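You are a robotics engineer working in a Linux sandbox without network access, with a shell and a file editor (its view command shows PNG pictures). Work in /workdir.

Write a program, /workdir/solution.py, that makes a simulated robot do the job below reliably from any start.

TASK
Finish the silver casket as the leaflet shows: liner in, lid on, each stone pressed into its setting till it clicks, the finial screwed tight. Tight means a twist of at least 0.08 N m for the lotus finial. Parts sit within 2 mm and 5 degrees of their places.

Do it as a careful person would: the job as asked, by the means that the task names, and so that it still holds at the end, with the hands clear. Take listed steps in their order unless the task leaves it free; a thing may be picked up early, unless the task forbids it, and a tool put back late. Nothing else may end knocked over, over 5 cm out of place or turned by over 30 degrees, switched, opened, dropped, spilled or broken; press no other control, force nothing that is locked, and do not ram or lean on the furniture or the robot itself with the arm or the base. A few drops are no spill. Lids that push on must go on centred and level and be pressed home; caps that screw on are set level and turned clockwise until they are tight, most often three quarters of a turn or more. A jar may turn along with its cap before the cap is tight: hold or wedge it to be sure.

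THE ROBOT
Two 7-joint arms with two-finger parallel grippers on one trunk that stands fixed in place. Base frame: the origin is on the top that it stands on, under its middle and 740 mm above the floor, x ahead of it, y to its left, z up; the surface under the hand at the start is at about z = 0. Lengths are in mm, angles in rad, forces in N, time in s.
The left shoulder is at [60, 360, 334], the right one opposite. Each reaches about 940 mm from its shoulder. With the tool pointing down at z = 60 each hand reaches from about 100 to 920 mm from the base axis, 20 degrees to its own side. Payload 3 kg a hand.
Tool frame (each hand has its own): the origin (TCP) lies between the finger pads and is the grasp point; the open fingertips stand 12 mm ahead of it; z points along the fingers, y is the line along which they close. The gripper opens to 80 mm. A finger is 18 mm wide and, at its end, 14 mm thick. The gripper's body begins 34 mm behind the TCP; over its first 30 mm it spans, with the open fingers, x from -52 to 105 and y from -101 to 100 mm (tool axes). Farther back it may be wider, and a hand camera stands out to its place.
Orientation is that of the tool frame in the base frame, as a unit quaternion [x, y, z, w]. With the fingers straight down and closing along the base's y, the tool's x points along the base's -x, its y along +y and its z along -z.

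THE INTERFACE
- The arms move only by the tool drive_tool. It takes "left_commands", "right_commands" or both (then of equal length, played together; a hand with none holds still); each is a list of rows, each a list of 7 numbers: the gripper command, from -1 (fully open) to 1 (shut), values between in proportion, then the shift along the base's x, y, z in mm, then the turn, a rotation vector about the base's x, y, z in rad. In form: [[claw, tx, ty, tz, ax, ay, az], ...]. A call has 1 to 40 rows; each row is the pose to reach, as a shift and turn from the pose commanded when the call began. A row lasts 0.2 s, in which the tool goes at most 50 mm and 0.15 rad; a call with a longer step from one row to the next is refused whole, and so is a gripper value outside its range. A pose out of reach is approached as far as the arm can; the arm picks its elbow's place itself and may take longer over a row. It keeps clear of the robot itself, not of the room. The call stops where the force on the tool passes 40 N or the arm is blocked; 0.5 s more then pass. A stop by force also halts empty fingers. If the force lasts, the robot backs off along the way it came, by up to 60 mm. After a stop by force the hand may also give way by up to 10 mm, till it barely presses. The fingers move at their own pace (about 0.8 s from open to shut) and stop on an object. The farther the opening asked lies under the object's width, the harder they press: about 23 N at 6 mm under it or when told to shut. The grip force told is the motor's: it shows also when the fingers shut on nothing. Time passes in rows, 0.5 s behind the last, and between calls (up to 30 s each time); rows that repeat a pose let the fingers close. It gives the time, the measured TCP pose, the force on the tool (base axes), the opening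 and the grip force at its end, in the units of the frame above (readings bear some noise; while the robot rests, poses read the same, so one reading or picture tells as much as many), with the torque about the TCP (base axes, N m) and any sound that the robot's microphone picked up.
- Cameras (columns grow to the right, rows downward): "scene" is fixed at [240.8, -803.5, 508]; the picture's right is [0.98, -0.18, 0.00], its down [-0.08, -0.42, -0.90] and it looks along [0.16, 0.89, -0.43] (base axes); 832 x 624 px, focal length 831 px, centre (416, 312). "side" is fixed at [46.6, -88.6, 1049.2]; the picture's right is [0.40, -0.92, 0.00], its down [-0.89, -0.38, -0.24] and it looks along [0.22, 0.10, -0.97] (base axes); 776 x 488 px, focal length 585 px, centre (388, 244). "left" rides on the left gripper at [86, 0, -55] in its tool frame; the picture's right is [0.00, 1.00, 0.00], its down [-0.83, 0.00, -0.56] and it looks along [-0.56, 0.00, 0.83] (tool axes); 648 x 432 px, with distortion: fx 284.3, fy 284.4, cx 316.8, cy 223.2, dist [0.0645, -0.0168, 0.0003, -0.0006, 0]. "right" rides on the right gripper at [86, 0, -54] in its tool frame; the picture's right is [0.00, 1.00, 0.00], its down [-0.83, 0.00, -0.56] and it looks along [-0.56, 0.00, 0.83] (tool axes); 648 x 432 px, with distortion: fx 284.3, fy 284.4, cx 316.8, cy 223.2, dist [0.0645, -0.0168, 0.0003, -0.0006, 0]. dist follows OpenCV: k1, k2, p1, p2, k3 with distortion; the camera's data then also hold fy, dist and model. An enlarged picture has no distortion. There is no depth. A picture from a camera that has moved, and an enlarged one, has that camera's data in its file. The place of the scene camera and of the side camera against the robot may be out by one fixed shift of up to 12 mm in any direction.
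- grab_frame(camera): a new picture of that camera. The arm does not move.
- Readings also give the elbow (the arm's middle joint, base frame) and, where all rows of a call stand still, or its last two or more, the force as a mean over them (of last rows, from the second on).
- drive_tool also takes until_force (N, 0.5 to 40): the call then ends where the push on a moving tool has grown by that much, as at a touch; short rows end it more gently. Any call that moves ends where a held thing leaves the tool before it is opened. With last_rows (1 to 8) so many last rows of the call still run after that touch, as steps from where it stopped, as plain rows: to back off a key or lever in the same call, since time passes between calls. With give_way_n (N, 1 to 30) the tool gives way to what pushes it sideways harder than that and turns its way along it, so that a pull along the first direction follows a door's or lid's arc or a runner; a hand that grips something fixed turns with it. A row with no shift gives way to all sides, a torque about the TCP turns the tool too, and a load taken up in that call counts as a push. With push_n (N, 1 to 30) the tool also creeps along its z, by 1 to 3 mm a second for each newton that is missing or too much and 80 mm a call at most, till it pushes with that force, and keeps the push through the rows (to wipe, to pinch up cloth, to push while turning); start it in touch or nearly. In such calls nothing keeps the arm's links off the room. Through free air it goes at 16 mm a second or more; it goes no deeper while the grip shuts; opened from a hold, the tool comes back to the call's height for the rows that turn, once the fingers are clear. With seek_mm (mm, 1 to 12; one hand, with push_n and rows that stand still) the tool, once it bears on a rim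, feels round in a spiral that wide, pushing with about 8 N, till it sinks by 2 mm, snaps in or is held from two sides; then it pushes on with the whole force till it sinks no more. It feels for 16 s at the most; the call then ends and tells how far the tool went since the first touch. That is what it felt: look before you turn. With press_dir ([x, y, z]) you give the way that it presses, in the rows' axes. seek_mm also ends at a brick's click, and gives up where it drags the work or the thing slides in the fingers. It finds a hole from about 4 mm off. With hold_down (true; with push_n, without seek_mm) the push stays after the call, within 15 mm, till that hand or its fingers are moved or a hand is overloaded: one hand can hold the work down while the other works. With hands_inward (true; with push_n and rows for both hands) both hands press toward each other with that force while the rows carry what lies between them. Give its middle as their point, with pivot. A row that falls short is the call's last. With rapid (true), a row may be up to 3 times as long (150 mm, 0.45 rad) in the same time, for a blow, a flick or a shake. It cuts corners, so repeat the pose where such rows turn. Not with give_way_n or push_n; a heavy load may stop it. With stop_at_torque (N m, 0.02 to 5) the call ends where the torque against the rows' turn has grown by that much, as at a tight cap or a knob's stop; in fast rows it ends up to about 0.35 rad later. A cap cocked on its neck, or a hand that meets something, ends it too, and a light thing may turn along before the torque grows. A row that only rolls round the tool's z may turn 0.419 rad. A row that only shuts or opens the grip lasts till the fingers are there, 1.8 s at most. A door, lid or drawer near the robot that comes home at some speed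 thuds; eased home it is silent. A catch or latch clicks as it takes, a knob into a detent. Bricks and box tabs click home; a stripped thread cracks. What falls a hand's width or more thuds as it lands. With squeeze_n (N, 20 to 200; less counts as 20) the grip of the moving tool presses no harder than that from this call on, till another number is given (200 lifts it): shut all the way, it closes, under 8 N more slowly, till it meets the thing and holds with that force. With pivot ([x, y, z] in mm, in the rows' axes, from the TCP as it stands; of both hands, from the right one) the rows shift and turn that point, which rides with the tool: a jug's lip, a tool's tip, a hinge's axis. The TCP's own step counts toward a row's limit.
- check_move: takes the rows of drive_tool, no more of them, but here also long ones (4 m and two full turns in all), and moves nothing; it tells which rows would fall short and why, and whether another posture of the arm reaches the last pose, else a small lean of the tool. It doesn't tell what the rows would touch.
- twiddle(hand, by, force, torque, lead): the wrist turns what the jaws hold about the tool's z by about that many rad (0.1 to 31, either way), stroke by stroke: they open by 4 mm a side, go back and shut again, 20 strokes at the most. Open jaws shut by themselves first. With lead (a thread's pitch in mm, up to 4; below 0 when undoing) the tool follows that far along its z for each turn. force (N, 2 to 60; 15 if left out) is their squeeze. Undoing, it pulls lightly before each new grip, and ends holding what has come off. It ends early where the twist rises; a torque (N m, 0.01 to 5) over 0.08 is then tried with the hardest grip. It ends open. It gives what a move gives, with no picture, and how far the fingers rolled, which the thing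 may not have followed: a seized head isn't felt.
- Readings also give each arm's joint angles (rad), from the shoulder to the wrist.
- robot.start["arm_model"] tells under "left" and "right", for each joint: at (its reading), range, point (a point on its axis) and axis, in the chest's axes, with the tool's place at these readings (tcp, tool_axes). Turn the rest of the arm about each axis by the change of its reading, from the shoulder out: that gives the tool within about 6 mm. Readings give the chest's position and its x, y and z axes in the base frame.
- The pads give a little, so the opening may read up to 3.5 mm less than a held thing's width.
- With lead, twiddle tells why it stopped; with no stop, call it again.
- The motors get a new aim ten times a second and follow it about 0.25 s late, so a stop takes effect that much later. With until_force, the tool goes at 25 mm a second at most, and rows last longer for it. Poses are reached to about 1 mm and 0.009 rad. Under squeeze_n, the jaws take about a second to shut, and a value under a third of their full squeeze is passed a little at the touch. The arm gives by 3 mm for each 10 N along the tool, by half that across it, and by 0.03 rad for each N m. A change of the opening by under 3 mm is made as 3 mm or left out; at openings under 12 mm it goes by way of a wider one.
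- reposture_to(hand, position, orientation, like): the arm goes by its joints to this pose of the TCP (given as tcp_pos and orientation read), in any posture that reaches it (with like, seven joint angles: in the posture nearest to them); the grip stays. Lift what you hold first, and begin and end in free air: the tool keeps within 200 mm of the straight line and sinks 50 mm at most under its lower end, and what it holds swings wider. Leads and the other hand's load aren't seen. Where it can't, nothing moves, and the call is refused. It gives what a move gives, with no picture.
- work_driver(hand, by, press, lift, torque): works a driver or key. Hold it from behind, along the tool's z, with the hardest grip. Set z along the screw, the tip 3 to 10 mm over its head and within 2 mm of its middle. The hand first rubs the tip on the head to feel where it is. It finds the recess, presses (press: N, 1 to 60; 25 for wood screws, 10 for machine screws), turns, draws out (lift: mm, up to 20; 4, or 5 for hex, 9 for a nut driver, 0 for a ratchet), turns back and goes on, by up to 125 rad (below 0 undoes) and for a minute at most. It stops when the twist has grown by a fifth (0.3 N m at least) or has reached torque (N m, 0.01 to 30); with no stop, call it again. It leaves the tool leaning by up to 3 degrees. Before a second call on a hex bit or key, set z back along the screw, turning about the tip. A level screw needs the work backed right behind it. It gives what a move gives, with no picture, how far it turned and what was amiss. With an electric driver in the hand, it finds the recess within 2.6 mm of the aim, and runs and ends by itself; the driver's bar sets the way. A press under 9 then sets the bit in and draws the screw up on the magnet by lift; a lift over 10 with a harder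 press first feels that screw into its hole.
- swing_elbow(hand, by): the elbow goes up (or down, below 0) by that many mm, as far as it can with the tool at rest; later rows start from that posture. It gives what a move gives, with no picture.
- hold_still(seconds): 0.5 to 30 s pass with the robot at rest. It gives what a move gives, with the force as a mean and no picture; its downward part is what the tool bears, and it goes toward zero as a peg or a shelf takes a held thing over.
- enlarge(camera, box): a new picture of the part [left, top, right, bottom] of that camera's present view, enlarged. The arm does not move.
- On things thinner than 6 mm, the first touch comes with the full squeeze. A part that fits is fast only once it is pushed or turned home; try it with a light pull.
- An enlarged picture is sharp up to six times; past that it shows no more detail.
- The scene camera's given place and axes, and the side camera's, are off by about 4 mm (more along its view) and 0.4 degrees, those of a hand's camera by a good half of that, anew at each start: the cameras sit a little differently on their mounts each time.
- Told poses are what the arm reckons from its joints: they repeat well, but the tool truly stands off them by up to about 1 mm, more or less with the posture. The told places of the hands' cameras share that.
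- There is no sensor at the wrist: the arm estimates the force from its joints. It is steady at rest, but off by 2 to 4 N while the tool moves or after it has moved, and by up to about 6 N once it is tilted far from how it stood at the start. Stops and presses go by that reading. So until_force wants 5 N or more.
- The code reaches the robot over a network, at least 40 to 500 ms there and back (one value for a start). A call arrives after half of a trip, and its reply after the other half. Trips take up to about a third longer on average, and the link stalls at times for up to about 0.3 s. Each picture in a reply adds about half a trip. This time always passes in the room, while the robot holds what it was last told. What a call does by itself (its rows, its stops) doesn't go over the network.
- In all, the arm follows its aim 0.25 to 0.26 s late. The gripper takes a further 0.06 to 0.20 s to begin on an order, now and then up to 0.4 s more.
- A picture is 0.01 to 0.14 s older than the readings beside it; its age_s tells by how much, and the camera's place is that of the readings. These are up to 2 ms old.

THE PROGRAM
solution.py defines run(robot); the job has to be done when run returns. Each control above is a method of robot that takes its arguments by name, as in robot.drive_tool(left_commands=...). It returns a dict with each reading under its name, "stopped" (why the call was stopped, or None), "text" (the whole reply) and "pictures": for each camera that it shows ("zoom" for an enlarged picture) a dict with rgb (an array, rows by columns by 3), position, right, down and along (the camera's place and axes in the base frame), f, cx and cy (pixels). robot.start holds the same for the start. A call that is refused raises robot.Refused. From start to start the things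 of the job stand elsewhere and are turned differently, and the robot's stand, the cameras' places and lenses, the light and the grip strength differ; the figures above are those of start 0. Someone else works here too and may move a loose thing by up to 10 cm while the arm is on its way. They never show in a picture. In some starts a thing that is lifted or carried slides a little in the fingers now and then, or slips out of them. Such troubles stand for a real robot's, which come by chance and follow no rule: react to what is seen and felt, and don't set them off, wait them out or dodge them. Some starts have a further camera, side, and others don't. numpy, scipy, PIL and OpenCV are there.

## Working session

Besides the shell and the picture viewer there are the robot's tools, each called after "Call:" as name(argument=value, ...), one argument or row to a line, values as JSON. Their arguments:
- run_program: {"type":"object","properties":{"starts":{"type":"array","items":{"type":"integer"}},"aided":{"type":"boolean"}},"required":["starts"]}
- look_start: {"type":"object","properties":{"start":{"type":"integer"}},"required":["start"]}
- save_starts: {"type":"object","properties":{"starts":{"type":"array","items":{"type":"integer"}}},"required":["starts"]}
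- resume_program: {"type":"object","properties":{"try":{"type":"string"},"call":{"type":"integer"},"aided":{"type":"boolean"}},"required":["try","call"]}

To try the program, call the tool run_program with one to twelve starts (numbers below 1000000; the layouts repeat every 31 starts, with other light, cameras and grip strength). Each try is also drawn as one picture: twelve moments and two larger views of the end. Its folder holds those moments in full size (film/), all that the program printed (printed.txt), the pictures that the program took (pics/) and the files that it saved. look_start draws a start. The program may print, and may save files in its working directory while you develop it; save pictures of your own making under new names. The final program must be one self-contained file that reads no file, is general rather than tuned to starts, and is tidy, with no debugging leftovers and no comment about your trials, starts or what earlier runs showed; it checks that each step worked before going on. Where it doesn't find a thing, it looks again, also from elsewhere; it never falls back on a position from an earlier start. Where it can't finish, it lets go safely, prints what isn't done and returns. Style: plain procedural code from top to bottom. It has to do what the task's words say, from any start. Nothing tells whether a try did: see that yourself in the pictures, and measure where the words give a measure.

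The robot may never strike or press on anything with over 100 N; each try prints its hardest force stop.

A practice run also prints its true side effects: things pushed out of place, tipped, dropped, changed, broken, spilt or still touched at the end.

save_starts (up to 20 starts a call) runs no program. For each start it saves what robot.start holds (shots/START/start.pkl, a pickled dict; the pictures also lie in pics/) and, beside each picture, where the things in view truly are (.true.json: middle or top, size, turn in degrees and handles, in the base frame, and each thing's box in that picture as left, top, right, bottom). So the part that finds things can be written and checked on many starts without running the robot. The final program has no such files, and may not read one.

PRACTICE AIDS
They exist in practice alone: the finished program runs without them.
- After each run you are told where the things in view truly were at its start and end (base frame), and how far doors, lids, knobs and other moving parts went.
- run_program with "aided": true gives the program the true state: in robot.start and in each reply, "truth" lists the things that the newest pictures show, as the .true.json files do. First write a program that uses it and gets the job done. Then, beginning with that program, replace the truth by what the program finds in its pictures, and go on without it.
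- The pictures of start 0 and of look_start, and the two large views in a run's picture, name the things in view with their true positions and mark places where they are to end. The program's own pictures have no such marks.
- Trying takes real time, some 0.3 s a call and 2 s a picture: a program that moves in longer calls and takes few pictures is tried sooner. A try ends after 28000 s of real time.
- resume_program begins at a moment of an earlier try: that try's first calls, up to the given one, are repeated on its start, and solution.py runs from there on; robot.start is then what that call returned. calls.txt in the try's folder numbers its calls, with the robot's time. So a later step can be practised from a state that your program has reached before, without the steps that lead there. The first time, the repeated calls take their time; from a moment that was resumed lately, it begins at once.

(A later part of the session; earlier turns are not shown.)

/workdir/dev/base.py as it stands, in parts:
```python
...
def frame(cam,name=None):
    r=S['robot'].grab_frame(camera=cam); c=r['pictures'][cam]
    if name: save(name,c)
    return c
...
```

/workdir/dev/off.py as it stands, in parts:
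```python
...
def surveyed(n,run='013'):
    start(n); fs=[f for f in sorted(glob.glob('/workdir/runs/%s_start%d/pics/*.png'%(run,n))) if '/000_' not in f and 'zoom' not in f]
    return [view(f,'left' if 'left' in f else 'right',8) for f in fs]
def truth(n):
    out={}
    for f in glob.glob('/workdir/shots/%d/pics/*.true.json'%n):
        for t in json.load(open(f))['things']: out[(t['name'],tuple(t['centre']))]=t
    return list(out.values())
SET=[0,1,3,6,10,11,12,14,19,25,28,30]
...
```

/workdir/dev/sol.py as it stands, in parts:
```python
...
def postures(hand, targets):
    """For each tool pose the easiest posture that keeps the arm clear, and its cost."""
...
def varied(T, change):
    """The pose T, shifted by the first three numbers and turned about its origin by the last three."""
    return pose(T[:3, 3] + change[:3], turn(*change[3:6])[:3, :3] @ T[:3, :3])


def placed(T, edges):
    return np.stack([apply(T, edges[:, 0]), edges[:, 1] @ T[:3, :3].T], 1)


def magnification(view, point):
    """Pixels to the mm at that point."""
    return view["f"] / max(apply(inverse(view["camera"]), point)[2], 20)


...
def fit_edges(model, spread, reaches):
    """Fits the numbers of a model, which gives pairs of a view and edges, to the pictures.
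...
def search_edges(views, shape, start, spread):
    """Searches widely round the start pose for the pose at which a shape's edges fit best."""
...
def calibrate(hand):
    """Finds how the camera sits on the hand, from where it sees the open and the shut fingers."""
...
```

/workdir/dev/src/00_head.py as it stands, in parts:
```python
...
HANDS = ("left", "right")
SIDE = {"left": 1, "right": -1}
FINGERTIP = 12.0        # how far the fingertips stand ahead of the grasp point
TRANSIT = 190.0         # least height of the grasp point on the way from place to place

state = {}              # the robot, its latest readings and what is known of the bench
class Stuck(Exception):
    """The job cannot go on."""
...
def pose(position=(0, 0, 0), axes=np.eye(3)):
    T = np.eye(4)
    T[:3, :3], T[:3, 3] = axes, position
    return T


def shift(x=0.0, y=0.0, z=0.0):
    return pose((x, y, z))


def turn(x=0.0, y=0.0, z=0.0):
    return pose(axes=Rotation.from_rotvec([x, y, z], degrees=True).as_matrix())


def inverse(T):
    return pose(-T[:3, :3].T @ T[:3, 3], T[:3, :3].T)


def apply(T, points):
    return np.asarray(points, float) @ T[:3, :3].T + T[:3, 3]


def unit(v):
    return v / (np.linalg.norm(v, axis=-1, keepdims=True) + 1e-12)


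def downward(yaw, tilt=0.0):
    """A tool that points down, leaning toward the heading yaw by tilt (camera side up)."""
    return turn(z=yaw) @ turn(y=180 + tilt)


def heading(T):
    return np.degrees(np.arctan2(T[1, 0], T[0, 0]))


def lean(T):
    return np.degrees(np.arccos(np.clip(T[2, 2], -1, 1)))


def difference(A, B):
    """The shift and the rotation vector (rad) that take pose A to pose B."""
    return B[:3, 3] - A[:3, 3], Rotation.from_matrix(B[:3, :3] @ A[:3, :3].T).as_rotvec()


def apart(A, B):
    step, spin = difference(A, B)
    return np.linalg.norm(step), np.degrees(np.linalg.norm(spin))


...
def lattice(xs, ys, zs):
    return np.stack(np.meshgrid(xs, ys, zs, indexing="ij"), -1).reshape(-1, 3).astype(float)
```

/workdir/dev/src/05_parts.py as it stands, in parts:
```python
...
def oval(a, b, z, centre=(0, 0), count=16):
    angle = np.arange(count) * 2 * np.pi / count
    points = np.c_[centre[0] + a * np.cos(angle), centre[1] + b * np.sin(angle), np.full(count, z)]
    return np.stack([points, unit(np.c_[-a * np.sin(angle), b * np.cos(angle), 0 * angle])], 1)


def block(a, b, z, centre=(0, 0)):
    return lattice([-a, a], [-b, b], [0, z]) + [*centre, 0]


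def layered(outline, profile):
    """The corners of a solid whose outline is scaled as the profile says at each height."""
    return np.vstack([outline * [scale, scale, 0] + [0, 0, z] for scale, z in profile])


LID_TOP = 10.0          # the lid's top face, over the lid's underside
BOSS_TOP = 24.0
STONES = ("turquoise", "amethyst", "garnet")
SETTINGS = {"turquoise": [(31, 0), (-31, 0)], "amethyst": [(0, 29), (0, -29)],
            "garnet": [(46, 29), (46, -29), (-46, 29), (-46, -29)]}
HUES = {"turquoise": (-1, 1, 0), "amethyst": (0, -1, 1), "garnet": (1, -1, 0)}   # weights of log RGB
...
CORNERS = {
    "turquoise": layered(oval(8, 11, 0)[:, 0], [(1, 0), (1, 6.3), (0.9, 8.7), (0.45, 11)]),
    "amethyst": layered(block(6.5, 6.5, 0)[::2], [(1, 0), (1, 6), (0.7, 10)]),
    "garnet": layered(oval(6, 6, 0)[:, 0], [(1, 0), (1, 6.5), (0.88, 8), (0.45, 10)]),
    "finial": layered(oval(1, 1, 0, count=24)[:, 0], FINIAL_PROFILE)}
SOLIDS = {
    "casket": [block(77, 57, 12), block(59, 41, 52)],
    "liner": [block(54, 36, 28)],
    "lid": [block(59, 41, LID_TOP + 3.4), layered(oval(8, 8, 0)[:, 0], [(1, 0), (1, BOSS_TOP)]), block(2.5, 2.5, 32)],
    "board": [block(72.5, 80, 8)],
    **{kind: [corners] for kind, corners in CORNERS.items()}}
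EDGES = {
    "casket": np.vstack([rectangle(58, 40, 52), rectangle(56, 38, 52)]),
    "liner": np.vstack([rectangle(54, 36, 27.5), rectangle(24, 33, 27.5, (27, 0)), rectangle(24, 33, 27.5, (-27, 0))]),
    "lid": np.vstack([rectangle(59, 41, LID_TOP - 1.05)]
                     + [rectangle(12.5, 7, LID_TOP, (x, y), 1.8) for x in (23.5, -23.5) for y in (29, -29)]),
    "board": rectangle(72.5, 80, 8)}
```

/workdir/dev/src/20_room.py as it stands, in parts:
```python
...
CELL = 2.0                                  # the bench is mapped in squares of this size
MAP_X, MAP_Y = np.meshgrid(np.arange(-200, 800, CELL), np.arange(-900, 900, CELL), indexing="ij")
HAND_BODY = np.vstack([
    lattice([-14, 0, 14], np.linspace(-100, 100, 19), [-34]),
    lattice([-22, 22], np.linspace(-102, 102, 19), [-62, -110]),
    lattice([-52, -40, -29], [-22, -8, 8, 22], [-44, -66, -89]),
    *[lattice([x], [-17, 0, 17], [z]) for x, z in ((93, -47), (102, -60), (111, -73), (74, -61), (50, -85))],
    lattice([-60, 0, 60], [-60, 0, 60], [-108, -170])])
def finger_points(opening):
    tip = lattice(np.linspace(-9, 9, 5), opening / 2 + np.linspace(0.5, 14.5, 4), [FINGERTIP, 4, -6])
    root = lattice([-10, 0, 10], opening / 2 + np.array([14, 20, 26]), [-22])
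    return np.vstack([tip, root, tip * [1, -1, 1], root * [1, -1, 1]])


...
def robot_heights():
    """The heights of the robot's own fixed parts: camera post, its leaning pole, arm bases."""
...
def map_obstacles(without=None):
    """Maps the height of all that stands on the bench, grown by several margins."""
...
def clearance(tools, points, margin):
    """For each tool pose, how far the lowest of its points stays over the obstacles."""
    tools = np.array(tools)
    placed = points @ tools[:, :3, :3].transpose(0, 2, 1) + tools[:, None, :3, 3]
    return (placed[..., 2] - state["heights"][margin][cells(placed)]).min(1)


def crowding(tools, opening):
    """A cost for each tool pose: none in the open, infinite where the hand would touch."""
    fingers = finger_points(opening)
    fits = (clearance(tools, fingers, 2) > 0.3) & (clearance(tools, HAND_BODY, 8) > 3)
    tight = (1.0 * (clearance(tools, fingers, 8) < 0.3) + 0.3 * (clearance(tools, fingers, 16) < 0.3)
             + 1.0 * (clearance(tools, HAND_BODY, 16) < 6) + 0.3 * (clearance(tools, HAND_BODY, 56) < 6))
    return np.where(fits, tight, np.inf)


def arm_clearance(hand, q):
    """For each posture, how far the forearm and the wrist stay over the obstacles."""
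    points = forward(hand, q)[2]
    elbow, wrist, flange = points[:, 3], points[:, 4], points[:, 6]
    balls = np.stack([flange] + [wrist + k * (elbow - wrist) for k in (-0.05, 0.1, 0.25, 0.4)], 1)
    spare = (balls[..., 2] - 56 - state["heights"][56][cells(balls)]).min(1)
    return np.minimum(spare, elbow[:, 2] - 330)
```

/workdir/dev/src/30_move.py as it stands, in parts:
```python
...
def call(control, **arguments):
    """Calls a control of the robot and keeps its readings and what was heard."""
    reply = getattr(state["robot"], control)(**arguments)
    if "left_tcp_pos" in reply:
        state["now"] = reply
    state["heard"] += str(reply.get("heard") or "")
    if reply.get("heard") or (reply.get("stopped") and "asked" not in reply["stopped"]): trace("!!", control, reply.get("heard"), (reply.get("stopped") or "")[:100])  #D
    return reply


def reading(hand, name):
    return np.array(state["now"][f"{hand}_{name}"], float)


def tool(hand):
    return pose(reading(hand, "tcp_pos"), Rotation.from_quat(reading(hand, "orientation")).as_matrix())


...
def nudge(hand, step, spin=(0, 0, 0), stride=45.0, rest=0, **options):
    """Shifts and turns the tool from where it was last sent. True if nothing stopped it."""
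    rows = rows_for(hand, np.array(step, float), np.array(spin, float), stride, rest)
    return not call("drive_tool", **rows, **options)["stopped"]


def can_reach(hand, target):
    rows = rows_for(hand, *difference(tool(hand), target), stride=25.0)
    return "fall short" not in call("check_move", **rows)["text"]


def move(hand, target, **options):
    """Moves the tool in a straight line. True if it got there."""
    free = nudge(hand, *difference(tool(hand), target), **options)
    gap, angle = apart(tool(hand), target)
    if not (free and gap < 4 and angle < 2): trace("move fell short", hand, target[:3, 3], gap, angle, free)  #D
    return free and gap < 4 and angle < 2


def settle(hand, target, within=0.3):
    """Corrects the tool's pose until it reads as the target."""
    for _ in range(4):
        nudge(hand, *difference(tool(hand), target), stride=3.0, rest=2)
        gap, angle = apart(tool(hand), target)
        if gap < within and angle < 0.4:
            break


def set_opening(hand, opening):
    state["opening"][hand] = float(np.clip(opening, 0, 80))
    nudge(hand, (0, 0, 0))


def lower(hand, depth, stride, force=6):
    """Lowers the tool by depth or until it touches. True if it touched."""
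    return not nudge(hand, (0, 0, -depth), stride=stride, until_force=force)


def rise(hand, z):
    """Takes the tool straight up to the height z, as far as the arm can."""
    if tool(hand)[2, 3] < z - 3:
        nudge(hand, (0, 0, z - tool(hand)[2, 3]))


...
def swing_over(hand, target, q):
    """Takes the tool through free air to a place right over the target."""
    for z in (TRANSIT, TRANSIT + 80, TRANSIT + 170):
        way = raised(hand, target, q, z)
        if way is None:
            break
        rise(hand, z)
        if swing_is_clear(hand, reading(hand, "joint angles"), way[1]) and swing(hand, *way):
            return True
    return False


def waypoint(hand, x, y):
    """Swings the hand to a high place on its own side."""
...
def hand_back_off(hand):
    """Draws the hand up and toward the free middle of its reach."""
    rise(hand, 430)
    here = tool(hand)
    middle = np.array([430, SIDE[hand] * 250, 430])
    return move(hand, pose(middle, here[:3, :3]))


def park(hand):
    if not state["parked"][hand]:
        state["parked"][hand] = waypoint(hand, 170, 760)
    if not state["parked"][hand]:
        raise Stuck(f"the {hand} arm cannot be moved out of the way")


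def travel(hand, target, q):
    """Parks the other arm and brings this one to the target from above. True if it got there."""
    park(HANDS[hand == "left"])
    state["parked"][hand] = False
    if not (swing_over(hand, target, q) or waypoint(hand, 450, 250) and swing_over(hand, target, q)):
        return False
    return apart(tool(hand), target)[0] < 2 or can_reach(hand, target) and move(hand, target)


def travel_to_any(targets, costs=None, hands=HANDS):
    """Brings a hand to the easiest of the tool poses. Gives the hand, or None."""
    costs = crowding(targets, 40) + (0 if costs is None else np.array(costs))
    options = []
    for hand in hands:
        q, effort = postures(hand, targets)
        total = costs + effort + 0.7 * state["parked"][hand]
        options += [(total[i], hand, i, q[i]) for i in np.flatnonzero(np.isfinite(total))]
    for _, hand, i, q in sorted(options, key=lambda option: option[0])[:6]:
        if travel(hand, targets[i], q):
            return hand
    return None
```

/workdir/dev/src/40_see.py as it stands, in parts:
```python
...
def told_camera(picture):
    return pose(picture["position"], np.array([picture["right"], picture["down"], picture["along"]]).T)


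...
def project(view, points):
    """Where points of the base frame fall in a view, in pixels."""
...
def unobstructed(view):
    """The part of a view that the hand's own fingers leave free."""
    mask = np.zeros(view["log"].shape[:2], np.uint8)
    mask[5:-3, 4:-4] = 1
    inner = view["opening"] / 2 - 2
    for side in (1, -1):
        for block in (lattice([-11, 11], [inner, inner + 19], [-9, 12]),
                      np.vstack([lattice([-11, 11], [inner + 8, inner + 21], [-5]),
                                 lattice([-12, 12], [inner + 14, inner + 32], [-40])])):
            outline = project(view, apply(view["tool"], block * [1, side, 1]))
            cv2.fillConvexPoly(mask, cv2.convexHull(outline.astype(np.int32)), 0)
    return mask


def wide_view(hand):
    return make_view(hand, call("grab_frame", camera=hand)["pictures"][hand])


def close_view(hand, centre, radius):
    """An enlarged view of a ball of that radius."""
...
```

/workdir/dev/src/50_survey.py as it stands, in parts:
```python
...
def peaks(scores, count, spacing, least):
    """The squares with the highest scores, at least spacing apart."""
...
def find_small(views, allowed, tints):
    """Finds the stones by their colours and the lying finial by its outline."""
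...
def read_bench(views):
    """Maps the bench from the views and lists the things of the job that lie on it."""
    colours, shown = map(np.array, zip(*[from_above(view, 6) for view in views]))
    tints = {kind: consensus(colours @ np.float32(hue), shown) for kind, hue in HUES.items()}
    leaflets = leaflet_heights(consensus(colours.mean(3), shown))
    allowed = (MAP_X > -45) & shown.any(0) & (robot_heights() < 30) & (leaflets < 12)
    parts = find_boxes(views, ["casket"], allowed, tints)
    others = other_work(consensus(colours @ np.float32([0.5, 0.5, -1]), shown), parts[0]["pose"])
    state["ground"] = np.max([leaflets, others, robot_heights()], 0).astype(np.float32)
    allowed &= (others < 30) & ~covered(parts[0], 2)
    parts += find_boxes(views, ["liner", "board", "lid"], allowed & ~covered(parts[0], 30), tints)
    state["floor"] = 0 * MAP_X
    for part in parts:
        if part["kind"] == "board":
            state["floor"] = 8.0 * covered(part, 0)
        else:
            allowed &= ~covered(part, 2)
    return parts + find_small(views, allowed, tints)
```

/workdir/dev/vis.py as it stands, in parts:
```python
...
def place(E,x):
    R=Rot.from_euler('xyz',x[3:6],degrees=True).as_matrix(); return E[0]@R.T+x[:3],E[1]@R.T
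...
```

```bash
cd /workdir/dev; cat > src/55_measure.py <<'E'
# ---------------------------------------------------------------- measuring parts closely

COMPASS = oval(1, 1, 0, count=48)[:, 0, :2]
FLOORS = np.array([0, 8, 12, 56])           # bench, sorting board, casket's plinth, lid on the casket


def corners(part, T=None):
    return apply(part["pose"] if T is None else T, np.vstack(SOLIDS[part["kind"]]))


def middle(part):
    return apply(part["pose"], (0, 0, np.vstack(SOLIDS[part["kind"]])[:, 2].max() / 2))


def stone_outline(view, kind, centre):
    """How far a stone's patch of colour reaches in each direction of a view, and in which
    directions its end is in plain sight. None if no such patch lies near the centre."""
    tint = view["log"] @ np.float32(HUES[kind])
    tint -= np.median(tint)
    scale = magnification(view, centre)
    _, labels, stats, middles = cv2.connectedComponentsWithStats((tint > 0.5).astype(np.uint8))
    areas, gaps = stats[:, 4] / scale ** 2, np.linalg.norm(middles - project(view, centre), axis=1) / scale
    gaps[(areas < 30) | (areas > 520)] = np.inf
    if gaps.min() > 22:
        return None
    patch = labels == gaps.argmin()
    patch = (cv2.dilate(patch.astype(np.uint8), np.ones((7, 7))) > 0) & (tint > np.median(tint[patch]) / 2)
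    patch = cv2.morphologyEx(patch.astype(np.uint8), cv2.MORPH_OPEN, np.ones((3, 3)))
    points = np.argwhere(patch)[:, ::-1]
    reach = points @ COMPASS.T
    ends = points[reach.argmax(0)]
    plain = cv2.erode(view["free"], np.ones((5, 5)))[ends[:, 1], ends[:, 0]]
    return dict(view=view, reach=reach.max(0) + 0.3, plain=plain / scale)


def outline_gaps(outline, points):
    """By how many mm the hull of the points passes the outline in each direction."""
    return ((project(outline["view"], points) @ COMPASS.T).max(-2) - outline["reach"]) * outline["plain"]


def fit_stone(kind, outlines, start, spread, floor=None):
    """Fits a stone's pose to its outlines, its lowest corner near the floor. Gives pose and misfit."""
    def gaps(x):
        points = apply(varied(start, x), CORNERS[kind])
        seen = np.concatenate([outline_gaps(o, points) + x[6] * (o["plain"] > 0) for o in outlines])
        return np.r_[np.arcsinh(seen / 0.25) * 0.6, x / [*spread, 0.1], 0 if floor is None else (points[:, 2].min() - floor) / 0.9]

    fit = least_squares(gaps, np.zeros(7), x_scale=np.r_[spread, 0.1], max_nfev=25)
    count = sum(np.count_nonzero(o["plain"]) for o in outlines)
    return varied(start, fit.x), np.sqrt(2 * fit.cost / max(count - 3, 1)) / 2.4


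def locate_stone(part, views):
    """A loose stone's pose, whichever way it lies; None if it is not there."""
    kind, guess = part["kind"], middle(part)
    outlines = [outline for outline in (stone_outline(view, kind, guess) for view in views) if outline]
    if len(outlines) < len(views):
        return None
    centres = [2 * (o["reach"] @ COMPASS) / len(COMPASS) for o in outlines]
    centre = least_squares(lambda p: np.r_[np.ravel([project(v, p) - c for v, c in zip(views, centres)]), p[2] - guess[2]], guess).x
    floor = FLOORS[np.abs(centre[2] - 5.5 - FLOORS).argmin()]
    rolls = {"turquoise": (0, 45, 90, 135), "amethyst": (0, 45), "garnet": (0,)}[kind]
    fits = []
    for tilts in ((0,), (30, 60), (90, 120), (150, 180)):
        tries = [shift(*centre) @ turn(z=yaw) @ turn(y=tilt) @ turn(z=roll) @ shift(z=-4.5)
                 for tilt in tilts for roll in rolls for yaw in range(0, 360, 15)]
        misfit = 0
        for outline in outlines:
            gaps = outline_gaps(outline, np.array([apply(T, CORNERS[kind]) for T in tries]))
            misfit = misfit + ((gaps - gaps @ COMPASS @ COMPASS.T * 2 / len(COMPASS)) ** 2).sum(1)
        loose = 30 if tilts[0] else 0.3
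        fits.append(fit_stone(kind, outlines, tries[misfit.argmin()], [5, 5, 5, loose, loose, 30], floor))
    T, misfit = min(fits, key=lambda fit: fit[1])
    if fits[0][1] < 1.25 * misfit + 0.03:
        T, misfit = fits[0]
    trace("stone", kind, show(T), "floor", floor, [(round(lean(f[0])), round(float(f[1]), 2)) for f in fits])  #D
    return T if misfit < 0.45 else None


def finial_edges(view, T):
    """The outline that the finial, collar and bud, shows to a view."""
    pieces = [CORNERS["finial"][keep] for keep in (CORNERS["finial"][:, 2] <= 9, CORNERS["finial"][:, 2] >= 9)]
    pixels = [project(view, apply(T, piece)).astype(np.float32) for piece in pieces]
    edges = []
    for piece, own, other in zip(pieces, pixels, pixels[::-1]):
        hull = piece[cv2.convexHull(own, returnPoints=False)[:, 0]]
        outline = np.vstack([line(p, q, 1.2) for p, q in zip(hull, np.roll(hull, -1, 0))])
        inside = [cv2.pointPolygonTest(cv2.convexHull(other), tuple(p), True) for p in project(view, apply(T, outline[:, 0]))]
        edges.append(outline[np.array(inside) < -1])
    return np.vstack(edges)


def fit_shape(kind, views, start, spread, search=True):
    """Fits the pose of a part that is known by its edges. Gives the pose and the fit's quality."""
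    shape = finial_edges if kind == "finial" else lambda view, T: EDGES[kind]
    if search:
        start = search_edges(views, shape, start, spread)
    for reaches in ((1.0, 0.7), (0.45,)):
        edges = [shape(view, start) for view in views]
        x, quality = fit_edges(lambda x: [(v, placed(varied(start, x), e)) for v, e in zip(views, edges)], spread, reaches)
        start = varied(start, x)
    return start, quality


def best_shape(kind, views, tries, enough):
    """The best of the fits from several starts and spreads; stops at one that is good enough."""
    fits = []
    for start, spread in tries:
        fits.append(fit_shape(kind, views, start, spread))
        if fits[-1][1] > enough:
            break
    T, quality = max(fits, key=lambda fit: fit[1])
    trace("shape", kind, show(T), [round(float(f[1]), 2) for f in fits])  #D
    return T, quality


def locate_finial(part, views):
    """The loose finial's pose, lying or standing; None if it is not there."""
    x, y, z = middle(part)
    floor = FLOORS[np.abs(z - (17 if lean(part["pose"]) < 45 else 10.3) - FLOORS).argmin()]
    standing = [(shift(x, y, floor), [4, 4, 0.8, 0.3, 0.3, 0.1])]
    yaw = np.degrees(np.arctan2(part["pose"][1, 2], part["pose"][0, 2]))
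    lying = [(shift(x, y, floor + 10.3) @ turn(z=yaw + by) @ shift(x=-17) @ turn(y=90), [5, 5, 1, 3, 3, 14])
             for by in (0, 180, 30, -30, 150, 210, 90, 270)]
    T, quality = best_shape("finial", views, standing * 2 + lying if lean(part["pose"]) < 45 else lying + standing, 0.62)
    return T if quality > 0.42 else None


def locate(part, views):
    """Measures a part anew. False if it is not where it was."""
    if part["kind"] in STONES:
        T = locate_stone(part, views)
    elif part["kind"] == "finial":
        T = locate_finial(part, views)
    else:
        T, quality = best_shape(part["kind"], views, [(part["pose"], spread) for spread in (
            [3, 3, 1, 0.5, 0.5, 2], [6, 6, 2, 1, 1, 4], [2, 2, 1, 0.5, 0.5, 1.5], [6, 6, 5, 5, 5, 5])], 0.6)
        T = T if quality > 0.4 else None
    if T is not None:
        part["pose"] = T
    return T is not None


def view_of(hand, part):
    """A close view of a part."""
    size = np.linalg.norm(corners(part) - middle(part), axis=1).max()
    return close_view(hand, middle(part), size + 11 if size < 30 else 0.85 * size)


def past(view, points):
    """The view without what lies behind these points."""
    hidden = np.zeros_like(view["free"])
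    cv2.fillConvexPoly(hidden, cv2.convexHull(project(view, points).astype(np.int32)), 1)
    return dict(view, free=view["free"] * (1 - cv2.dilate(hidden, np.ones((9, 9)))))


E
cat > src/60_plan.py <<'E'
# ---------------------------------------------------------------- planning grips

ROUND = ("lid", "garnet", "finial")         # gripped on a round part, from any side
# Where a part is gripped: the height of that point on its axis, how far ahead of the TCP the
# point is best held, and how far at the most.
GRIPS = {"liner": (22, 0, 8), "lid": (19, 7, 10), "finial": (16, 6.5, 10), **dict.fromkeys(STONES, (3.15, 6, 12.2))}
TILTS = (0, 10, 20, 30, 40, 47, -10, -20, -27, -33)


def width_along(part, axis):
    """The part's width where it is gripped, along an axis of the base frame."""
    if part["kind"] in CORNERS:
        return np.ptp(corners(part) @ axis)
    return {"liner": 6.0, "lid": 16.0}[part["kind"]]


def closing_yaws(part):
    """The tool's headings for gripping a part, each with how far the pads then are from square."""
    kind, R = part["kind"], part["pose"][:3, :3]
    if kind in ROUND:
        level = R[:, 2] if abs(R[2, 2]) < 0.97 else np.array([1, 0, 0])
    else:
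        level = R[:, np.abs(R[2, :2]).argmin()]
    for yaw in np.degrees(np.arctan2(level[1], level[0])) + np.arange(0, 360, 15):
        across = np.abs(turn(z=yaw)[:3, 1] @ R)
        square = np.hypot(*across[:2]) if kind in ROUND else across[0] if kind == "liner" else across[:2].max()
        yield yaw, np.degrees(np.arccos(min(square, 1)))


def pad_place(kind, slopes):
    """Where on the pads (across, ahead) to hold a part so that at each tilt the fingertips stay
    within the room that there is under the gripped point."""
    across = np.arange(-6, 6.1, 1)
    ahead = np.full(len(across), GRIPS[kind][1], float)
    for tilt, room in slopes:
        down = -downward(0, tilt)[2]
        ahead = np.maximum(ahead, FINGERTIP + (8.4 * abs(down[0]) - across * down[0] - room) / down[2])
    best = (ahead + 0.25 * np.abs(across)).argmin()
    return across[best], ahead[best]


def grips(part):
    """The ways to grip a part: the tool's pose, its opening, the tilt to let go at, a cost, and
    whether the part can go straight to its place like that."""
    kind, T = part["kind"], part["pose"]
    point = apply(T, (0, 0, GRIPS[kind][0]))
    offsets, upright = corners(part) - point, lean(T) < 8
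    for yaw, skew in closing_yaws(part):
        axis = turn(z=yaw)[:3, 1]
        if kind == "liner" and skew > 12:
            continue
        lengthwise = kind != "turquoise" or abs(axis @ T[:3, 1]) > 0.7
        opening = width_along(part, axis) + (10 if kind in CORNERS else 20)
        for tilt in TILTS:
            for after in [tilt] if upright else TILTS:
                spin = turn(*axis * (after - tilt))[:3, :3]
                leaning = np.degrees(np.arccos(np.clip(spin[2] @ T[:3, 2], -1, 1)))
                for gap in (2.7, 1.3, 3.8) if kind in CORNERS else (0,):
                    rooms = [-(offsets @ up).min() - gap if gap else 14 if kind == "liner" else 5 for up in ((0, 0, 1), spin[2])]
                    across, ahead = pad_place(kind, zip((tilt, after), rooms))
                    final = upright and tilt == 0 and skew < 3 and lengthwise and gap in (0, 2.7)
                    cost = skew / 12 + (abs(tilt) + abs(after)) / 60 + 0.4 * (tilt < -25) + 0.4 * (after < -25) + 0.5 * (gap > 3)
                    if not upright:
                        cost += max(leaning - 10, 0) / 10 + 2 * (not lengthwise) + 0.6 * max(ahead - 9, 0)
                    if ahead < GRIPS[kind][2] + (gap > 3):
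                        yield dict(tool=shift(*point) @ downward(yaw, tilt) @ shift(-across, 0, -ahead),
                                   opening=opening, after=after, final=final, cost=cost + 4 * (not final))


def symmetries(kind):
    return range(0, 360, {"garnet": 15, "finial": 15, "amethyst": 90}.get(kind, 180))


def reachable(hand, tools, costs):
    """The tool poses that the hand reaches, each with its cost and posture, easiest first."""
    usable = np.flatnonzero(np.isfinite(costs))
    if not len(usable):
        return []
    q, effort = postures(hand, [tools[i] for i in usable])
    return sorted([(costs[i] + effort[k], i, q[k]) for k, i in enumerate(usable) if np.isfinite(effort[k])], key=lambda o: o[0])


def placings(hand, part, hold, job):
    """The tool poses and postures that put a part, held like that, in its place; easiest first."""
    tools = [seat(job) @ shift(z=job["proud"]) @ turn(z=by) @ inverse(hold) for by in symmetries(part["kind"])]
    opening = width_along(part, (part["pose"] @ inverse(hold))[:3, 1]) + 5
    costs = crowding(tools, opening, fingers=part["kind"] in STONES)
    return [(cost, tools[i], q) for cost, i, q in reachable(hand, tools, costs)]


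def seat(job):
    return job["host"]["pose"] @ shift(*job["at"])


def plans(part, job, settled=None):
    """The best ways to take up a part, best first. The settled hand is loath to move."""
    map_obstacles(without=part)
    options = list(grips(part))
    costs = np.array([option["cost"] for option in options])
    for opening in {round(option["opening"]) for option in options}:
        same = [i for i, option in enumerate(options) if round(option["opening"]) == opening]
        costs[same] += crowding([options[i]["tool"] for i in same], opening)
    found = []
    for hand in HANDS:
        extra = 0.7 * state["parked"][hand] + np.zeros(len(options))
        if settled:
            extra += [min(apart(tool(hand), option["tool"])[1] / 12, 1) if hand == settled else 2 for option in options]
        order = np.argsort(costs + extra)
        ways = []
        for batch in (order[:60], order[60:300], order[300:1200:3]):
            ways = ways or reachable(hand, [option["tool"] for option in options],
                                     np.where(np.isin(np.arange(len(order)), batch), costs + extra, np.inf))
        for cost, i, q in ways[:5]:
            plan = dict(options[i], hand=hand, q=q)
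            if plan["final"]:
                ends = placings(hand, part, inverse(plan["tool"]) @ part["pose"], job)
                plan["final"] = bool(ends)
                cost += ends[0][0] / 2 if ends else 5
            found.append(dict(plan, cost=cost))
    return sorted(found, key=lambda plan: plan["cost"])


def free_spots(hand, part, job):
    """Open, level places on the bench where this hand can leave a part for the hand that sets it."""
    heights, radius = state["heights"][2], np.linalg.norm(corners(part) - middle(part), axis=1).max()
    room = [cv2.distanceTransform(free.astype(np.uint8), cv2.DIST_L2, 3) * CELL
            for free in ((heights < 1) & (MAP_X > 0), (heights > 7) & (heights < 9), heights < 35)]
    setter = min(HANDS, key=lambda h: abs(np.hypot(*(seat(job)[:2, 3] - (60, 360 * SIDE[h]))) - 560))
    scores = np.minimum(np.maximum(room[0], room[1]) - radius, 32) / 8 + np.minimum(room[2], 115) / 40
    scores -= np.hypot(MAP_X - seat(job)[0, 3], MAP_Y - seat(job)[1, 3]) / 400
    for arm in (hand, setter):
        scores -= np.maximum(np.abs(np.hypot(MAP_X - 60, MAP_Y - 360 * SIDE[arm]) - 540) - 150, 0) / 30
    scores[np.maximum(room[0], room[1]) < radius + 5] = -np.inf
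    return [(MAP_X[at], MAP_Y[at], float(heights[at]), -scores[at]) for at in peaks(scores, 6, 60, -20)]


E
cat > src/70_handle.py <<'E'
# ---------------------------------------------------------------- taking up and putting down

def above(T, height):
    return shift(z=height) @ T


def look_from_above(hand, part):
    """Measures the part under the hand; a small one also with the camera right over it."""
    hover, views = tool(hand), []
    aside = shift(*-70 * unit(np.cross(hover[:3, 1], (0, 0, -1)))) @ hover
    if part["kind"] in CORNERS and way_is_clear(hand, aside):
        move(hand, aside, rest=2)
        views.append(view_of(hand, part))
    move(hand, hover, rest=2)
    return locate(part, views + [view_of(hand, part)])


def approach(part, job):
    """Brings a hand over a part and measures it there. Gives the plan for taking it up, or None
    if the part is not there."""
    hand, height = None, 45 if part["kind"] in CORNERS else 60
    for _ in range(6):
        options = plans(part, job, settled=hand)
        trace("plans", part["kind"], [(o["hand"][0], round(float(o["cost"]), 1), o["final"], round(180 - lean(o["tool"])), o["after"]) for o in options[:3]])  #D
        if options and options[0]["hand"] == hand:
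            gap, angle = apart(tool(hand), above(options[0]["tool"], height))
            if gap < 12 and angle < 10:
                return options[0]
        plan = next((plan for plan in options if travel(plan["hand"], plan["tool"], plan["q"], height)), None)
        if plan is None:
            return None
        hand = plan["hand"]
        set_opening(hand, max(plan["opening"], 40))
        if not look_from_above(hand, part):
            return None
        check(part)  #D
    return None


def holds(hand, part):
    return reading(hand, "width") > {"liner": 2.5, "lid": 11, "finial": 13}.get(part["kind"], 5)


def take_up(part, plan):
    """Grips and lifts a part. Gives its pose in the tool's frame, or None if the grip missed."""
    hand, target = plan["hand"], plan["tool"]
    height = tool(hand)[2, 3] - target[2, 3]
    state["opening"][hand] = plan["opening"]
    settle(hand, above(target, height), within=1.0)
    blocked = lower(hand, height - 3, stride=5, force=9)
    if not blocked:
        settle(hand, target, within=0.5, until_force=9)
        hold = inverse(tool(hand)) @ part["pose"]
        hold[1, 3] -= apply(hold, (0, 0, GRIPS[part["kind"]][0]))[1]
        set_opening(hand, 0)
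        trace("gripped", part["kind"], "width", reading(hand, "width"), "off", difference(target, tool(hand))[0])  #D
        nudge(hand, (0, 0, 12), stride=4)
    rise(hand, target[2, 3] + 45)
    if blocked or not holds(hand, part):
        trace("missed", blocked)  #D
        set_opening(hand, plan["opening"])
        return None
    state["held"] = (hand, part, hold)
    return hold


def let_go(hand, part, hold, by=8):
    """Opens the hand a little and draws it straight up."""
    part["pose"] = tool(hand) @ hold
    set_opening(hand, reading(hand, "width") + by)
    state["held"] = None
    nudge(hand, (0, 0, 24), stride=6)


def put_down(hand, part, hold, job, tilt):
    """Sets the held part down on a free spot, the tool at that tilt or as near it as can be."""
    map_obstacles(without=part)
    spots = free_spots(hand, part, job)
    for share in (1, 0.8, 0.5, 0):
        tools, costs = [], []
        for x, y, z, cost in spots:
            for yaw in range(0, 360, 20):
                T = downward(yaw, tilt * share)
                centre = middle(dict(part, pose=T @ hold))
                lowest = min(corners(part, T @ hold)[:, 2].min(), apply(T, finger_points(0))[:, 2].min() - 0.6)
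                tools.append(shift(x - centre[0], y - centre[1], z - lowest) @ T)
                costs.append(cost)
        costs = costs + crowding(tools, float(reading(hand, "width")) + 8)
        for _, i, q in reachable(hand, tools, costs)[:5]:
            if travel(hand, tools[i], q, 25):
                if holds(hand, part):
                    lower(hand, tool(hand)[2, 3] - tools[i][2, 3] - 5, stride=5, force=8) or lower(hand, 5.4, stride=1, force=6)
                    let_go(hand, part, hold, by=12)
                    trace("put down", show(part["pose"]), "tilt", tilt * share)  #D
                state["held"] = None
                return
    raise Stuck(f"there is no room to put the {part['kind']} down")


E
python3 - <<'E'
s=open('src/30_move.py').read()
s=s.replace('''def settle(hand, target, within=0.3):
    """Corrects the tool's pose until it reads as the target."""
    for _ in range(4):
        nudge(hand, *difference(tool(hand), target), stride=3.0, rest=2)
        gap, angle = apart(tool(hand), target)
        if gap < within and angle < 0.4:
            break
''','''def settle(hand, target, within=0.3, **options):
    """Corrects the tool's pose until it reads as the target."""
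    for share in (1, 0.8, 0.6, 0.6, 0.6):
        step, spin = difference(tool(hand), target)
        free = nudge(hand, share * step, share * spin, stride=4.0, rest=2, **options)
        gap, angle = apart(tool(hand), target)
        if not free or gap < within and angle < 0.5:
            break
''')
a=s.index('def travel(hand'); b=s.index('def travel_to_any')
s=s[:a]+'''def way_is_clear(hand, target):
    """Whether the tool can go to the target in a straight line."""
    step, spin = difference(tool(hand), target)
    tools = [varied(tool(hand), share * np.r_[step, np.degrees(spin)]) for share in np.linspace(0, 1, 12)]
    points = np.vstack([HAND_BODY, finger_points(state["opening"][hand])])
    return clearance(tools, points, 8).min() > 4 and can_reach(hand, target)


def travel(hand, target, q, height=0):
    """Parks the other arm and brings this one to that height over the target, from above.
    True if it got there."""
    park(HANDS[hand == "left"])
    state["parked"][hand] = False
    end = shift(z=height) @ target
    near = apart(tool(hand), end)[0] < 30 and (np.abs(reading(hand, "joint angles") - q) < [0.5] * 6 + [1.7]).all()
    if near and not state["held"] and way_is_clear(hand, end) and move(hand, end):
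        return True
    if not (swing_over(hand, target, q) or waypoint(hand, 450, 250) and swing_over(hand, target, q)):
        return False
    return can_reach(hand, target) and move(hand, end, stride=30)


'''+s[b:]
s=s.replace("for z in (TRANSIT, TRANSIT + 80, TRANSIT + 170):","for z in TRANSITS:")
open('src/30_move.py','w').write(s)
s=open('src/00_head.py').read()
s=s.replace("TRANSIT = 190.0         # least height of the grasp point on the way from place to place","TRANSITS = (150, 200, 270, 360)     # heights of the grasp point on the way from place to place")
open('src/00_head.py','w').write(s)
s=open('src/20_room.py').read()
a=s.index('def crowding'); b=s.index('def arm_clearance')
s=s[:a]+'''def crowding(tools, opening, fingers=True):
    """A cost for each tool pose: none in the open, infinite where the hand would touch."""
    cost = np.where(clearance(tools, HAND_BODY, 8) > 3, 0, np.inf)
    cost += 1.0 * (clearance(tools, HAND_BODY, 16) < 6) + 0.3 * (clearance(tools, HAND_BODY, 56) < 6)
    for margin, price in ((2, np.inf), (8, 1.0), (16, 0.3)) if fingers else ():
        cost += np.where(clearance(tools, finger_points(opening), margin) < 0.3, price, 0)
    return cost


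'''+s[b:]
open('src/20_room.py','w').write(s)
s=open('src/40_see.py').read()
s=s.replace('inner = view["opening"] / 2 - 2','inner = view["opening"] / 2 - 0.4').replace("lattice([-11, 11], [inner, inner + 19], [-9, 12])","lattice([-9.4, 9.4], [inner, inner + 16], [-7, 12.2])")
open('src/40_see.py','w').write(s)
s=open('src/05_parts.py').read()
s=s.replace('''    "lid": [block(59, 41, LID_TOP + 3.4), layered(oval(8, 8, 0)[:, 0], [(1, 0), (1, BOSS_TOP)]), block(2.5, 2.5, 32)],''','''    "lid": [block(59, 41, LID_TOP), block(7, 7, BOSS_TOP), block(2.5, 2.5, 32)]
    + [block(8, 8 + 4 * (kind == "turquoise"), LID_TOP + 3.4, at) for kind in STONES for at in SETTINGS[kind]],''')
open('src/05_parts.py','w').write(s)
E
cat > src/80_assemble.py <<'E'
# ---------------------------------------------------------------- putting the parts in their places

def held_pose(hand, part, hold):
    """Where the held part now sits in the hand; None if it has slid too far to be set like that."""
    kind, expected = part["kind"], tool(hand) @ hold
    view = view_of(hand, dict(part, pose=expected))
    expected = view["tool"] @ hold
    if kind in STONES:
        outline = stone_outline(view, kind, middle(dict(part, pose=expected)))
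        if outline is None:
            return None
        T, misfit = fit_stone(kind, [outline], expected, [0.8, 0.8, 0.3, 1, 1, 4])
        good = misfit < 0.3 and apart(T, expected)[0] < 1.3
    elif kind == "finial":
        T, quality = fit_shape(kind, [view], expected, [1, 1, 0.5, 1.5, 1.5, 0.1])
        good = quality > 0.3 and apart(T, expected)[0] < 2 and lean(T) < 4
    else:
        T, quality = best_shape(kind, [view], [(expected, [1, 1, 1, 1, 1, 1.5]), (expected, [3, 3, 3, 5, 5, 5])], 0.55)
        good = quality > 0.35 and lean(T) < 7
    trace("in hand", kind, "moved (tool axes)", (inverse(view["tool"]) @ T)[:3, 3] - hold[:3, 3], np.degrees(difference(expected, T)[1]), misfit if kind in STONES else quality, good)  #D
    return inverse(view["tool"]) @ T if good else None


def aim(hand, part, hold, job):
    """Measures the place for the held part. Gives the tool pose that seats it, or None."""
    host, now = job["host"], tool(hand) @ hold
    if not locate(host, [past(view_of(hand, host), corners(part, now))]):
        return None
    check(host)  #D
    goal = shift(*seat(job)[:3, 3]) @ turn(z=heading(seat(job)))
    if part["kind"] in ("garnet", "finial"):
        goal = shift(*goal[:3, 3]) @ turn(z=heading(now))
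    else:
        goal = min((goal @ turn(z=by) for by in symmetries(part["kind"])), key=lambda T: apart(T, now)[1])
    if part["kind"] in CORNERS:
        level = downward(heading(goal) - heading(now) + heading(tool(hand)) + 180)
        return shift(*goal[:3, 3] - (level @ hold)[:3, 3]) @ level
    return goal @ inverse(hold)


def bring(hand, part, hold, job):
    """Carries the held part over its place. Gives how it is held and the tool pose that seats it;
    None if it has to be put down again or is lost."""
    height = {"liner": 105, "lid": 70, "finial": 22}.get(part["kind"], 18)
    if any(travel(hand, T, q, height) for _, T, q in placings(hand, part, hold, job)[:4]) and holds(hand, part):
        call("hold_still", seconds=0.5)
        hold = held_pose(hand, part, hold)
        target = None if hold is None else aim(hand, part, hold, job)
        if target is not None:
            return hold, target
    return None


def is_seated(hand, part, job, within):
    """Looks whether the part under the hand lies in its place."""
    rise(hand, seat(job)[2, 3] + 85)
    set_opening(hand, 70)
    if not locate(part, [view_of(hand, part)]):
        return False
    off = difference(seat(job), part["pose"])[0]
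    trace("seated?", part["kind"], off, lean(part["pose"]))  #D
    return np.hypot(*off[:2]) < 2.5 and off[2] < within and lean(part["pose"]) < 2.5


def set_box(hand, part, hold, target, job):
    """Lowers the liner or the lid into the casket and presses it home. True if it sits there."""
    entry = 40 if part["kind"] == "liner" else 10
    move(hand, above(target, entry + 4), stride=12)
    settle(hand, above(target, entry))
    if not lower(hand, entry - 4, stride=2, force=8):
        lower(hand, 14, stride=0.7, force=16)
    trace("box down", part["kind"], difference(target, tool(hand))[0], reading(hand, "ft_force"))  #D
    let_go(hand, part, hold, by=12)
    return is_seated(hand, part, job, 1.5)


def press(hand, target):
    """Presses with the shut fingertips, step by step and free of side force, till a click comes."""
    set_opening(hand, 0)
    settle(hand, above(target, 6))
    idle = reading(hand, "ft_force")
    state["heard"] = ""
    nudge(hand, (0, 0, -4), stride=1, rest=3)
    for _ in range(16):
        force = reading(hand, "ft_force") - idle
        trace("  press", difference(target, tool(hand))[0], force, state["heard"])  #D
        if state["heard"] or force[2] > 33:
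            break
        nudge(hand, (0.12 * force[0], 0.12 * force[1], -1), stride=0.5, rest=3)
    clicked = bool(state["heard"]) and tool(hand)[2, 3] < target[2, 3] + 1.2
    nudge(hand, (0, 0, 40), stride=10)
    return clicked


def set_stone(hand, part, hold, target, job):
    """Stands a stone in the mouth of its setting and presses it home. True if it clicked in."""
    settle(hand, above(target, 5.5), within=0.25)
    idle = reading(hand, "ft_force")
    nudge(hand, (0, 0, -4.6), stride=1, rest=3)
    trace("stone down", part["kind"], difference(target, tool(hand))[0], reading(hand, "ft_force") - idle)  #D
    let_go(hand, part, hold, by=6)
    top = seat(job)[:3, 3] + (0, 0, CORNERS[part["kind"]][:, 2].max() + FINGERTIP)
    if not press(hand, pose(top, target[:3, :3])):
        return False
    part["pose"] = target @ hold
    return True


def screw_on(hand, part, hold, target, job):
    raise Stuck("todo")


def next_part(kind):
    """The likeliest loose part of that kind; looks over the bench again if none is known."""
    for again in range(3):
        loose = [part for part in state["parts"] if part["kind"] == kind and not part.get("set")]
        if loose:
            return max(loose, key=lambda part: part["score"])
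        survey(again + 1)
    raise Stuck(f"no loose {kind} is to be seen")


def install(job):
    """Fetches a part and sets it in its place, by way of free spots where it needs a new grip."""
    kind = job["kind"]
    for _ in range(10):
        part = next_part(kind)
        part["score"] = 2
        plan = approach(part, job)
        if plan is None:
            state["parts"] = [other for other in state["parts"] if other is not part]
            continue
        hand, hold = plan["hand"], take_up(part, plan)
        if hold is None:
            continue
        aimed = bring(hand, part, hold, job) if plan["final"] else None
        if aimed:
            setter = set_stone if kind in STONES else screw_on if kind == "finial" else set_box
            if setter(hand, part, *aimed, job):
                part["set"] = True
                return part
        elif holds(hand, part):
            put_down(hand, part, hold, job, plan["after"])
        state["held"] = None
    raise Stuck(f"the {kind} would not go in its place")


E
cat > src/90_main.py <<'E'
# ---------------------------------------------------------------- the job

def begin(robot):
    start = robot.start
    state.clear()
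    state.update(robot=robot, now=start, heard="", parts=[], held=None, random=np.random.default_rng(0),
                 arms=start["arm_model"], chest=np.array(start["chest position"], float),
                 opening={hand: 80.0 for hand in HANDS}, parked={hand: False for hand in HANDS})
    state["lens"] = {hand: start["pictures"][hand] for hand in HANDS}
    state["told mount"] = {hand: inverse(tool(hand)) @ told_camera(state["lens"][hand]) for hand in HANDS}
    state["mount"] = dict(state["told mount"])
    unseen = np.clip(1.5 * (MAP_X - 340), 90, 275) + 900 * (MAP_X > 740)
    state["ground"] = np.maximum(robot_heights(), unseen).astype(np.float32)
    map_obstacles()


def assemble():
    for hand in HANDS:
        hand_back_off(hand)
    for hand in HANDS:
        calibrate(hand)
    survey(0)
    casket = state["parts"][0]
    install(dict(kind="liner", host=casket, at=(0, 0, 16), proud=0))
    lid = install(dict(kind="lid", host=casket, at=(0, 0, 46), proud=0))
    for kind in STONES:
        for at in SETTINGS[kind]:
            install(dict(kind=kind, host=lid, at=(*at, LID_TOP), proud=1.5))
            keep()  #D
    install(dict(kind="finial", host=lid, at=(0, 0, BOSS_TOP), proud=4))


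def run(robot):
    begin(robot)
    try:
        assemble()
    except Stuck as reason:
        print("Not done:", reason)
    for hand in HANDS:
        rise(hand, 250)
E
cat >> src/50_survey.py <<'E'
VIEWPOINTS = (      # where the right and the left hand's cameras look down from
    ([(370, -330), (370, -90), (200, -190)], [(200, 190), (370, 150), (370, 400), (250, 620)]),
    ([(300, -420), (300, -150), (150, -90), (400, 20)], [(150, 90), (300, 250), (330, 520), (150, 640)]))


def survey(number):
    """Looks over the whole bench, from other places each time, and lists the loose parts anew."""
    views = []
    for hand, spots in zip(("right", "left"), VIEWPOINTS[number % 2]):
        for x, y in spots:
            targets = [shift(x, y, 370) @ downward(yaw, 33) @ shift(-86, 0, 54) for yaw in range(0, 360, 30)]
            if travel_to_any(targets, hands=[hand]):
                state["opening"][hand] = 8
                nudge(hand, (0, 0, 0), rest=2)
                views.append(wide_view(hand))
    found = read_bench(views)
    state["parts"] = [part for part in state["parts"] if part.get("set")]
    for part in found:
        if sum(other["kind"] == part["kind"] for other in state["parts"]) < len(SETTINGS.get(part["kind"], "1")):
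            state["parts"].append(part)
    state["parts"][0]["set"] = True
    trace("survey", [(p["kind"][:3], round(float(p["score"]), 2), *np.round(middle(p)[:2]).astype(int).tolist()) for p in state["parts"]])  #D
    map_obstacles()


E
python3 - <<'E'
s=open('src/50_survey.py').read()
s=s.replace('''    return parts + find_small(views, allowed, tints)
VIEW''','''    return parts + sorted(find_small(views, allowed, tints), key=lambda part: -part["score"])


VIEW''')
open('src/50_survey.py','w').write(s)
s=open('src/30_move.py').read()
s=s.replace('''    state["heard"] +=''','''    if "truth" in reply: state["truth"] = reply["truth"]  #D
    state["calls"] = state.get("calls", 0) + 1  #D
    state["heard"] +=''')
open('src/30_move.py','w').write(s)
E
cat > src/99_trace.py <<'E'
np.set_printoptions(precision=2, suppress=True, linewidth=200, legacy="1.25")  #D
def trace(*words):  #D
    line = " ".join([f"[{state.get('calls',0)}]"] + [str(round(float(w), 2) if isinstance(w, (float, np.floating)) else w) for w in words])  #D
    if state.get("offline"): print(line)  #D
    else: open("trace.txt", "a").write(line + "\n")  #D
def show(T): return np.r_[T[:3, 3], heading(T), lean(T)]  #D
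def check(part):  #D
    near = [t for t in state.get("truth") or [] if part["kind"] in t["name"].split()[-1]]  #D
    if near:  #D
        t = min(near, key=lambda t: np.linalg.norm(t["centre"] - middle(part)))  #D
        trace("   truth err", part["kind"], middle(part) - t["centre"], "yaw", (heading(part["pose"]) - t["yaw"] + 45) % 90 - 45, "tilt", t["tilt"])  #D
def keep():  #D
    import pickle; pickle.dump({k: v for k, v in state.items() if k not in ("robot", "now", "heights")}, open("state_%d.pkl" % state["calls"], "wb"))  #D
E
./build.sh
cat > t_plan.py <<'E'
from off import *
import sys
for n in [int(a) for a in sys.argv[1:]] or SET:
    vs=surveyed(n); found=read_bench(vs); T=truth(n)
    for p in found:
        if sum(o['kind']==p['kind'] for o in state['parts'])<len(SETTINGS.get(p['kind'],'1')): state['parts'].append(p)
    for p in state['parts']:
        if p['kind'] in STONES:
            t=min(T,key=lambda t:np.hypot(*(t['centre']-middle(p))[:2])); p['pose']=shift(*t['centre'])@turn(z=t['yaw'])@turn(y=t['tilt'])@shift(z=-5)
    by=lambda k:[p for p in state['parts'] if p['kind']==k]; casket=by('casket')[0]; lid=by('lid')[0]; out=[]; t0=time.time()
    jobs=[dict(kind='liner',host=casket,at=(0,0,16),proud=0,p=by('liner')[0]),dict(kind='lid',host=casket,at=(0,0,46),proud=0,p=lid)]+[dict(kind=k,host=lid,at=(*a,10),proud=1.5,p=p) for k in STONES for a,p in zip(SETTINGS[k],by(k))]+[dict(kind='finial',host=lid,at=(0,0,24),proud=4,p=by('finial')[0])]
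    for j in jobs:
        P=plans(j['p'],j); o=P[0] if P else None
        out.append(j['kind'][:3]+(':NONE' if not o else ':%s%.1f%s'%(o['hand'][0],o['cost'],'' if o['final'] else '(%d>%d)'%(180-lean(o['tool'])+.5,o['after']))))
        j['p']['pose']=seat(j)
    print(n,'%.0fs'%(time.time()-t0),' '.join(out))
E
python3 t_plan.py
```

```text
0 4s lin:r0.5 lid:r0.5 tur:l17.4(0>47) tur:l0.4 ame:l7.0(30>30) ame:l2.0 gar:r0.6 gar:l4.9(10>10) gar:l1.7 gar:r1.9 fin:l8.5(0>47)
1 4s lin:r5.2(20>20) lid:r0.1 tur:r0.7 tur:r1.9 ame:l5.0(10>10) ame:l1.8 gar:l1.3 gar:r1.1 gar:l0.8 gar:r5.9(47>47) fin:l10.1(0>-33)
3 4s lin:r0.0 lid:l2.5 tur:r4.7(10>10) tur:l1.7 ame:r1.6 ame:r0.5 gar:r2.2 gar:r2.2 gar:r1.6 gar:r0.6 fin:l6.6(40>-33)
6 4s lin:r0.4 lid:l1.5 tur:r0.5 tur:r4.7(0>0) ame:l6.6(20>-20) ame:l1.2 gar:r1.6 gar:r0.6 gar:r0.7 gar:l0.8 fin:r13.7(10>47)
10 3s lin:r0.4 lid:r0.2 tur:l8.8(20>20) tur:l2.1 ame:NONE ame:r0.8 gar:r5.0(10>10) gar:l1.5 gar:l1.9 gar:r4.7(10>10) fin:r7.8(30>-33)
11 4s lin:r0.4 lid:r0.4 tur:r7.4(27>-27) tur:l1.9 ame:l5.7(40>40) ame:r6.2(0>0) gar:r1.5 gar:r0.2 gar:NONE gar:l0.7 fin:r6.8(20>47)
12 4s lin:l2.2 lid:l7.0(0>0) tur:r2.8 tur:r4.3(0>0) ame:r0.6 ame:r6.0(0>0) gar:r0.5 gar:r1.5 gar:r0.5 gar:r6.4(20>20) fin:r13.6(10>47)
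14 4s lin:r0.4 lid:r0.1 tur:r4.6(10>10) tur:r5.7(0>0) ame:r0.7 ame:l6.5(0>0) gar:l1.6 gar:r1.5 gar:l0.8 gar:l0.3 fin:l20.8(40>0)
19 4s lin:r0.4 lid:r0.4 tur:r0.8 tur:l1.1 ame:r0.5 ame:r0.5 gar:r1.2 gar:r0.5 gar:r1.0 gar:l0.7 fin:l9.6(10>47)
25 4s lin:r0.0 lid:r0.0 tur:r4.3(0>0) tur:r0.3 ame:r7.6(20>-20) ame:l2.6 gar:r1.8 gar:r0.5 gar:r1.0 gar:r5.9(47>47) fin:l6.3(27>47)
28 5s lin:l1.6 lid:l6.1(0>0) tur:r6.7(0>-27) tur:r4.3(0>0) ame:r5.1(20>-20) ame:l5.0(0>0) gar:l5.6(0>0) gar:l2.5 gar:r0.6 gar:l6.8(10>10) fin:r7.6(10>47)
30 4s lin:r0.2 lid:r0.6 tur:NONE tur:l5.6(10>-10) ame:l1.3 ame:l0.8 gar:l1.4 gar:r0.6 gar:l1.7 gar:l1.9 fin:l8.8(0>47)
```

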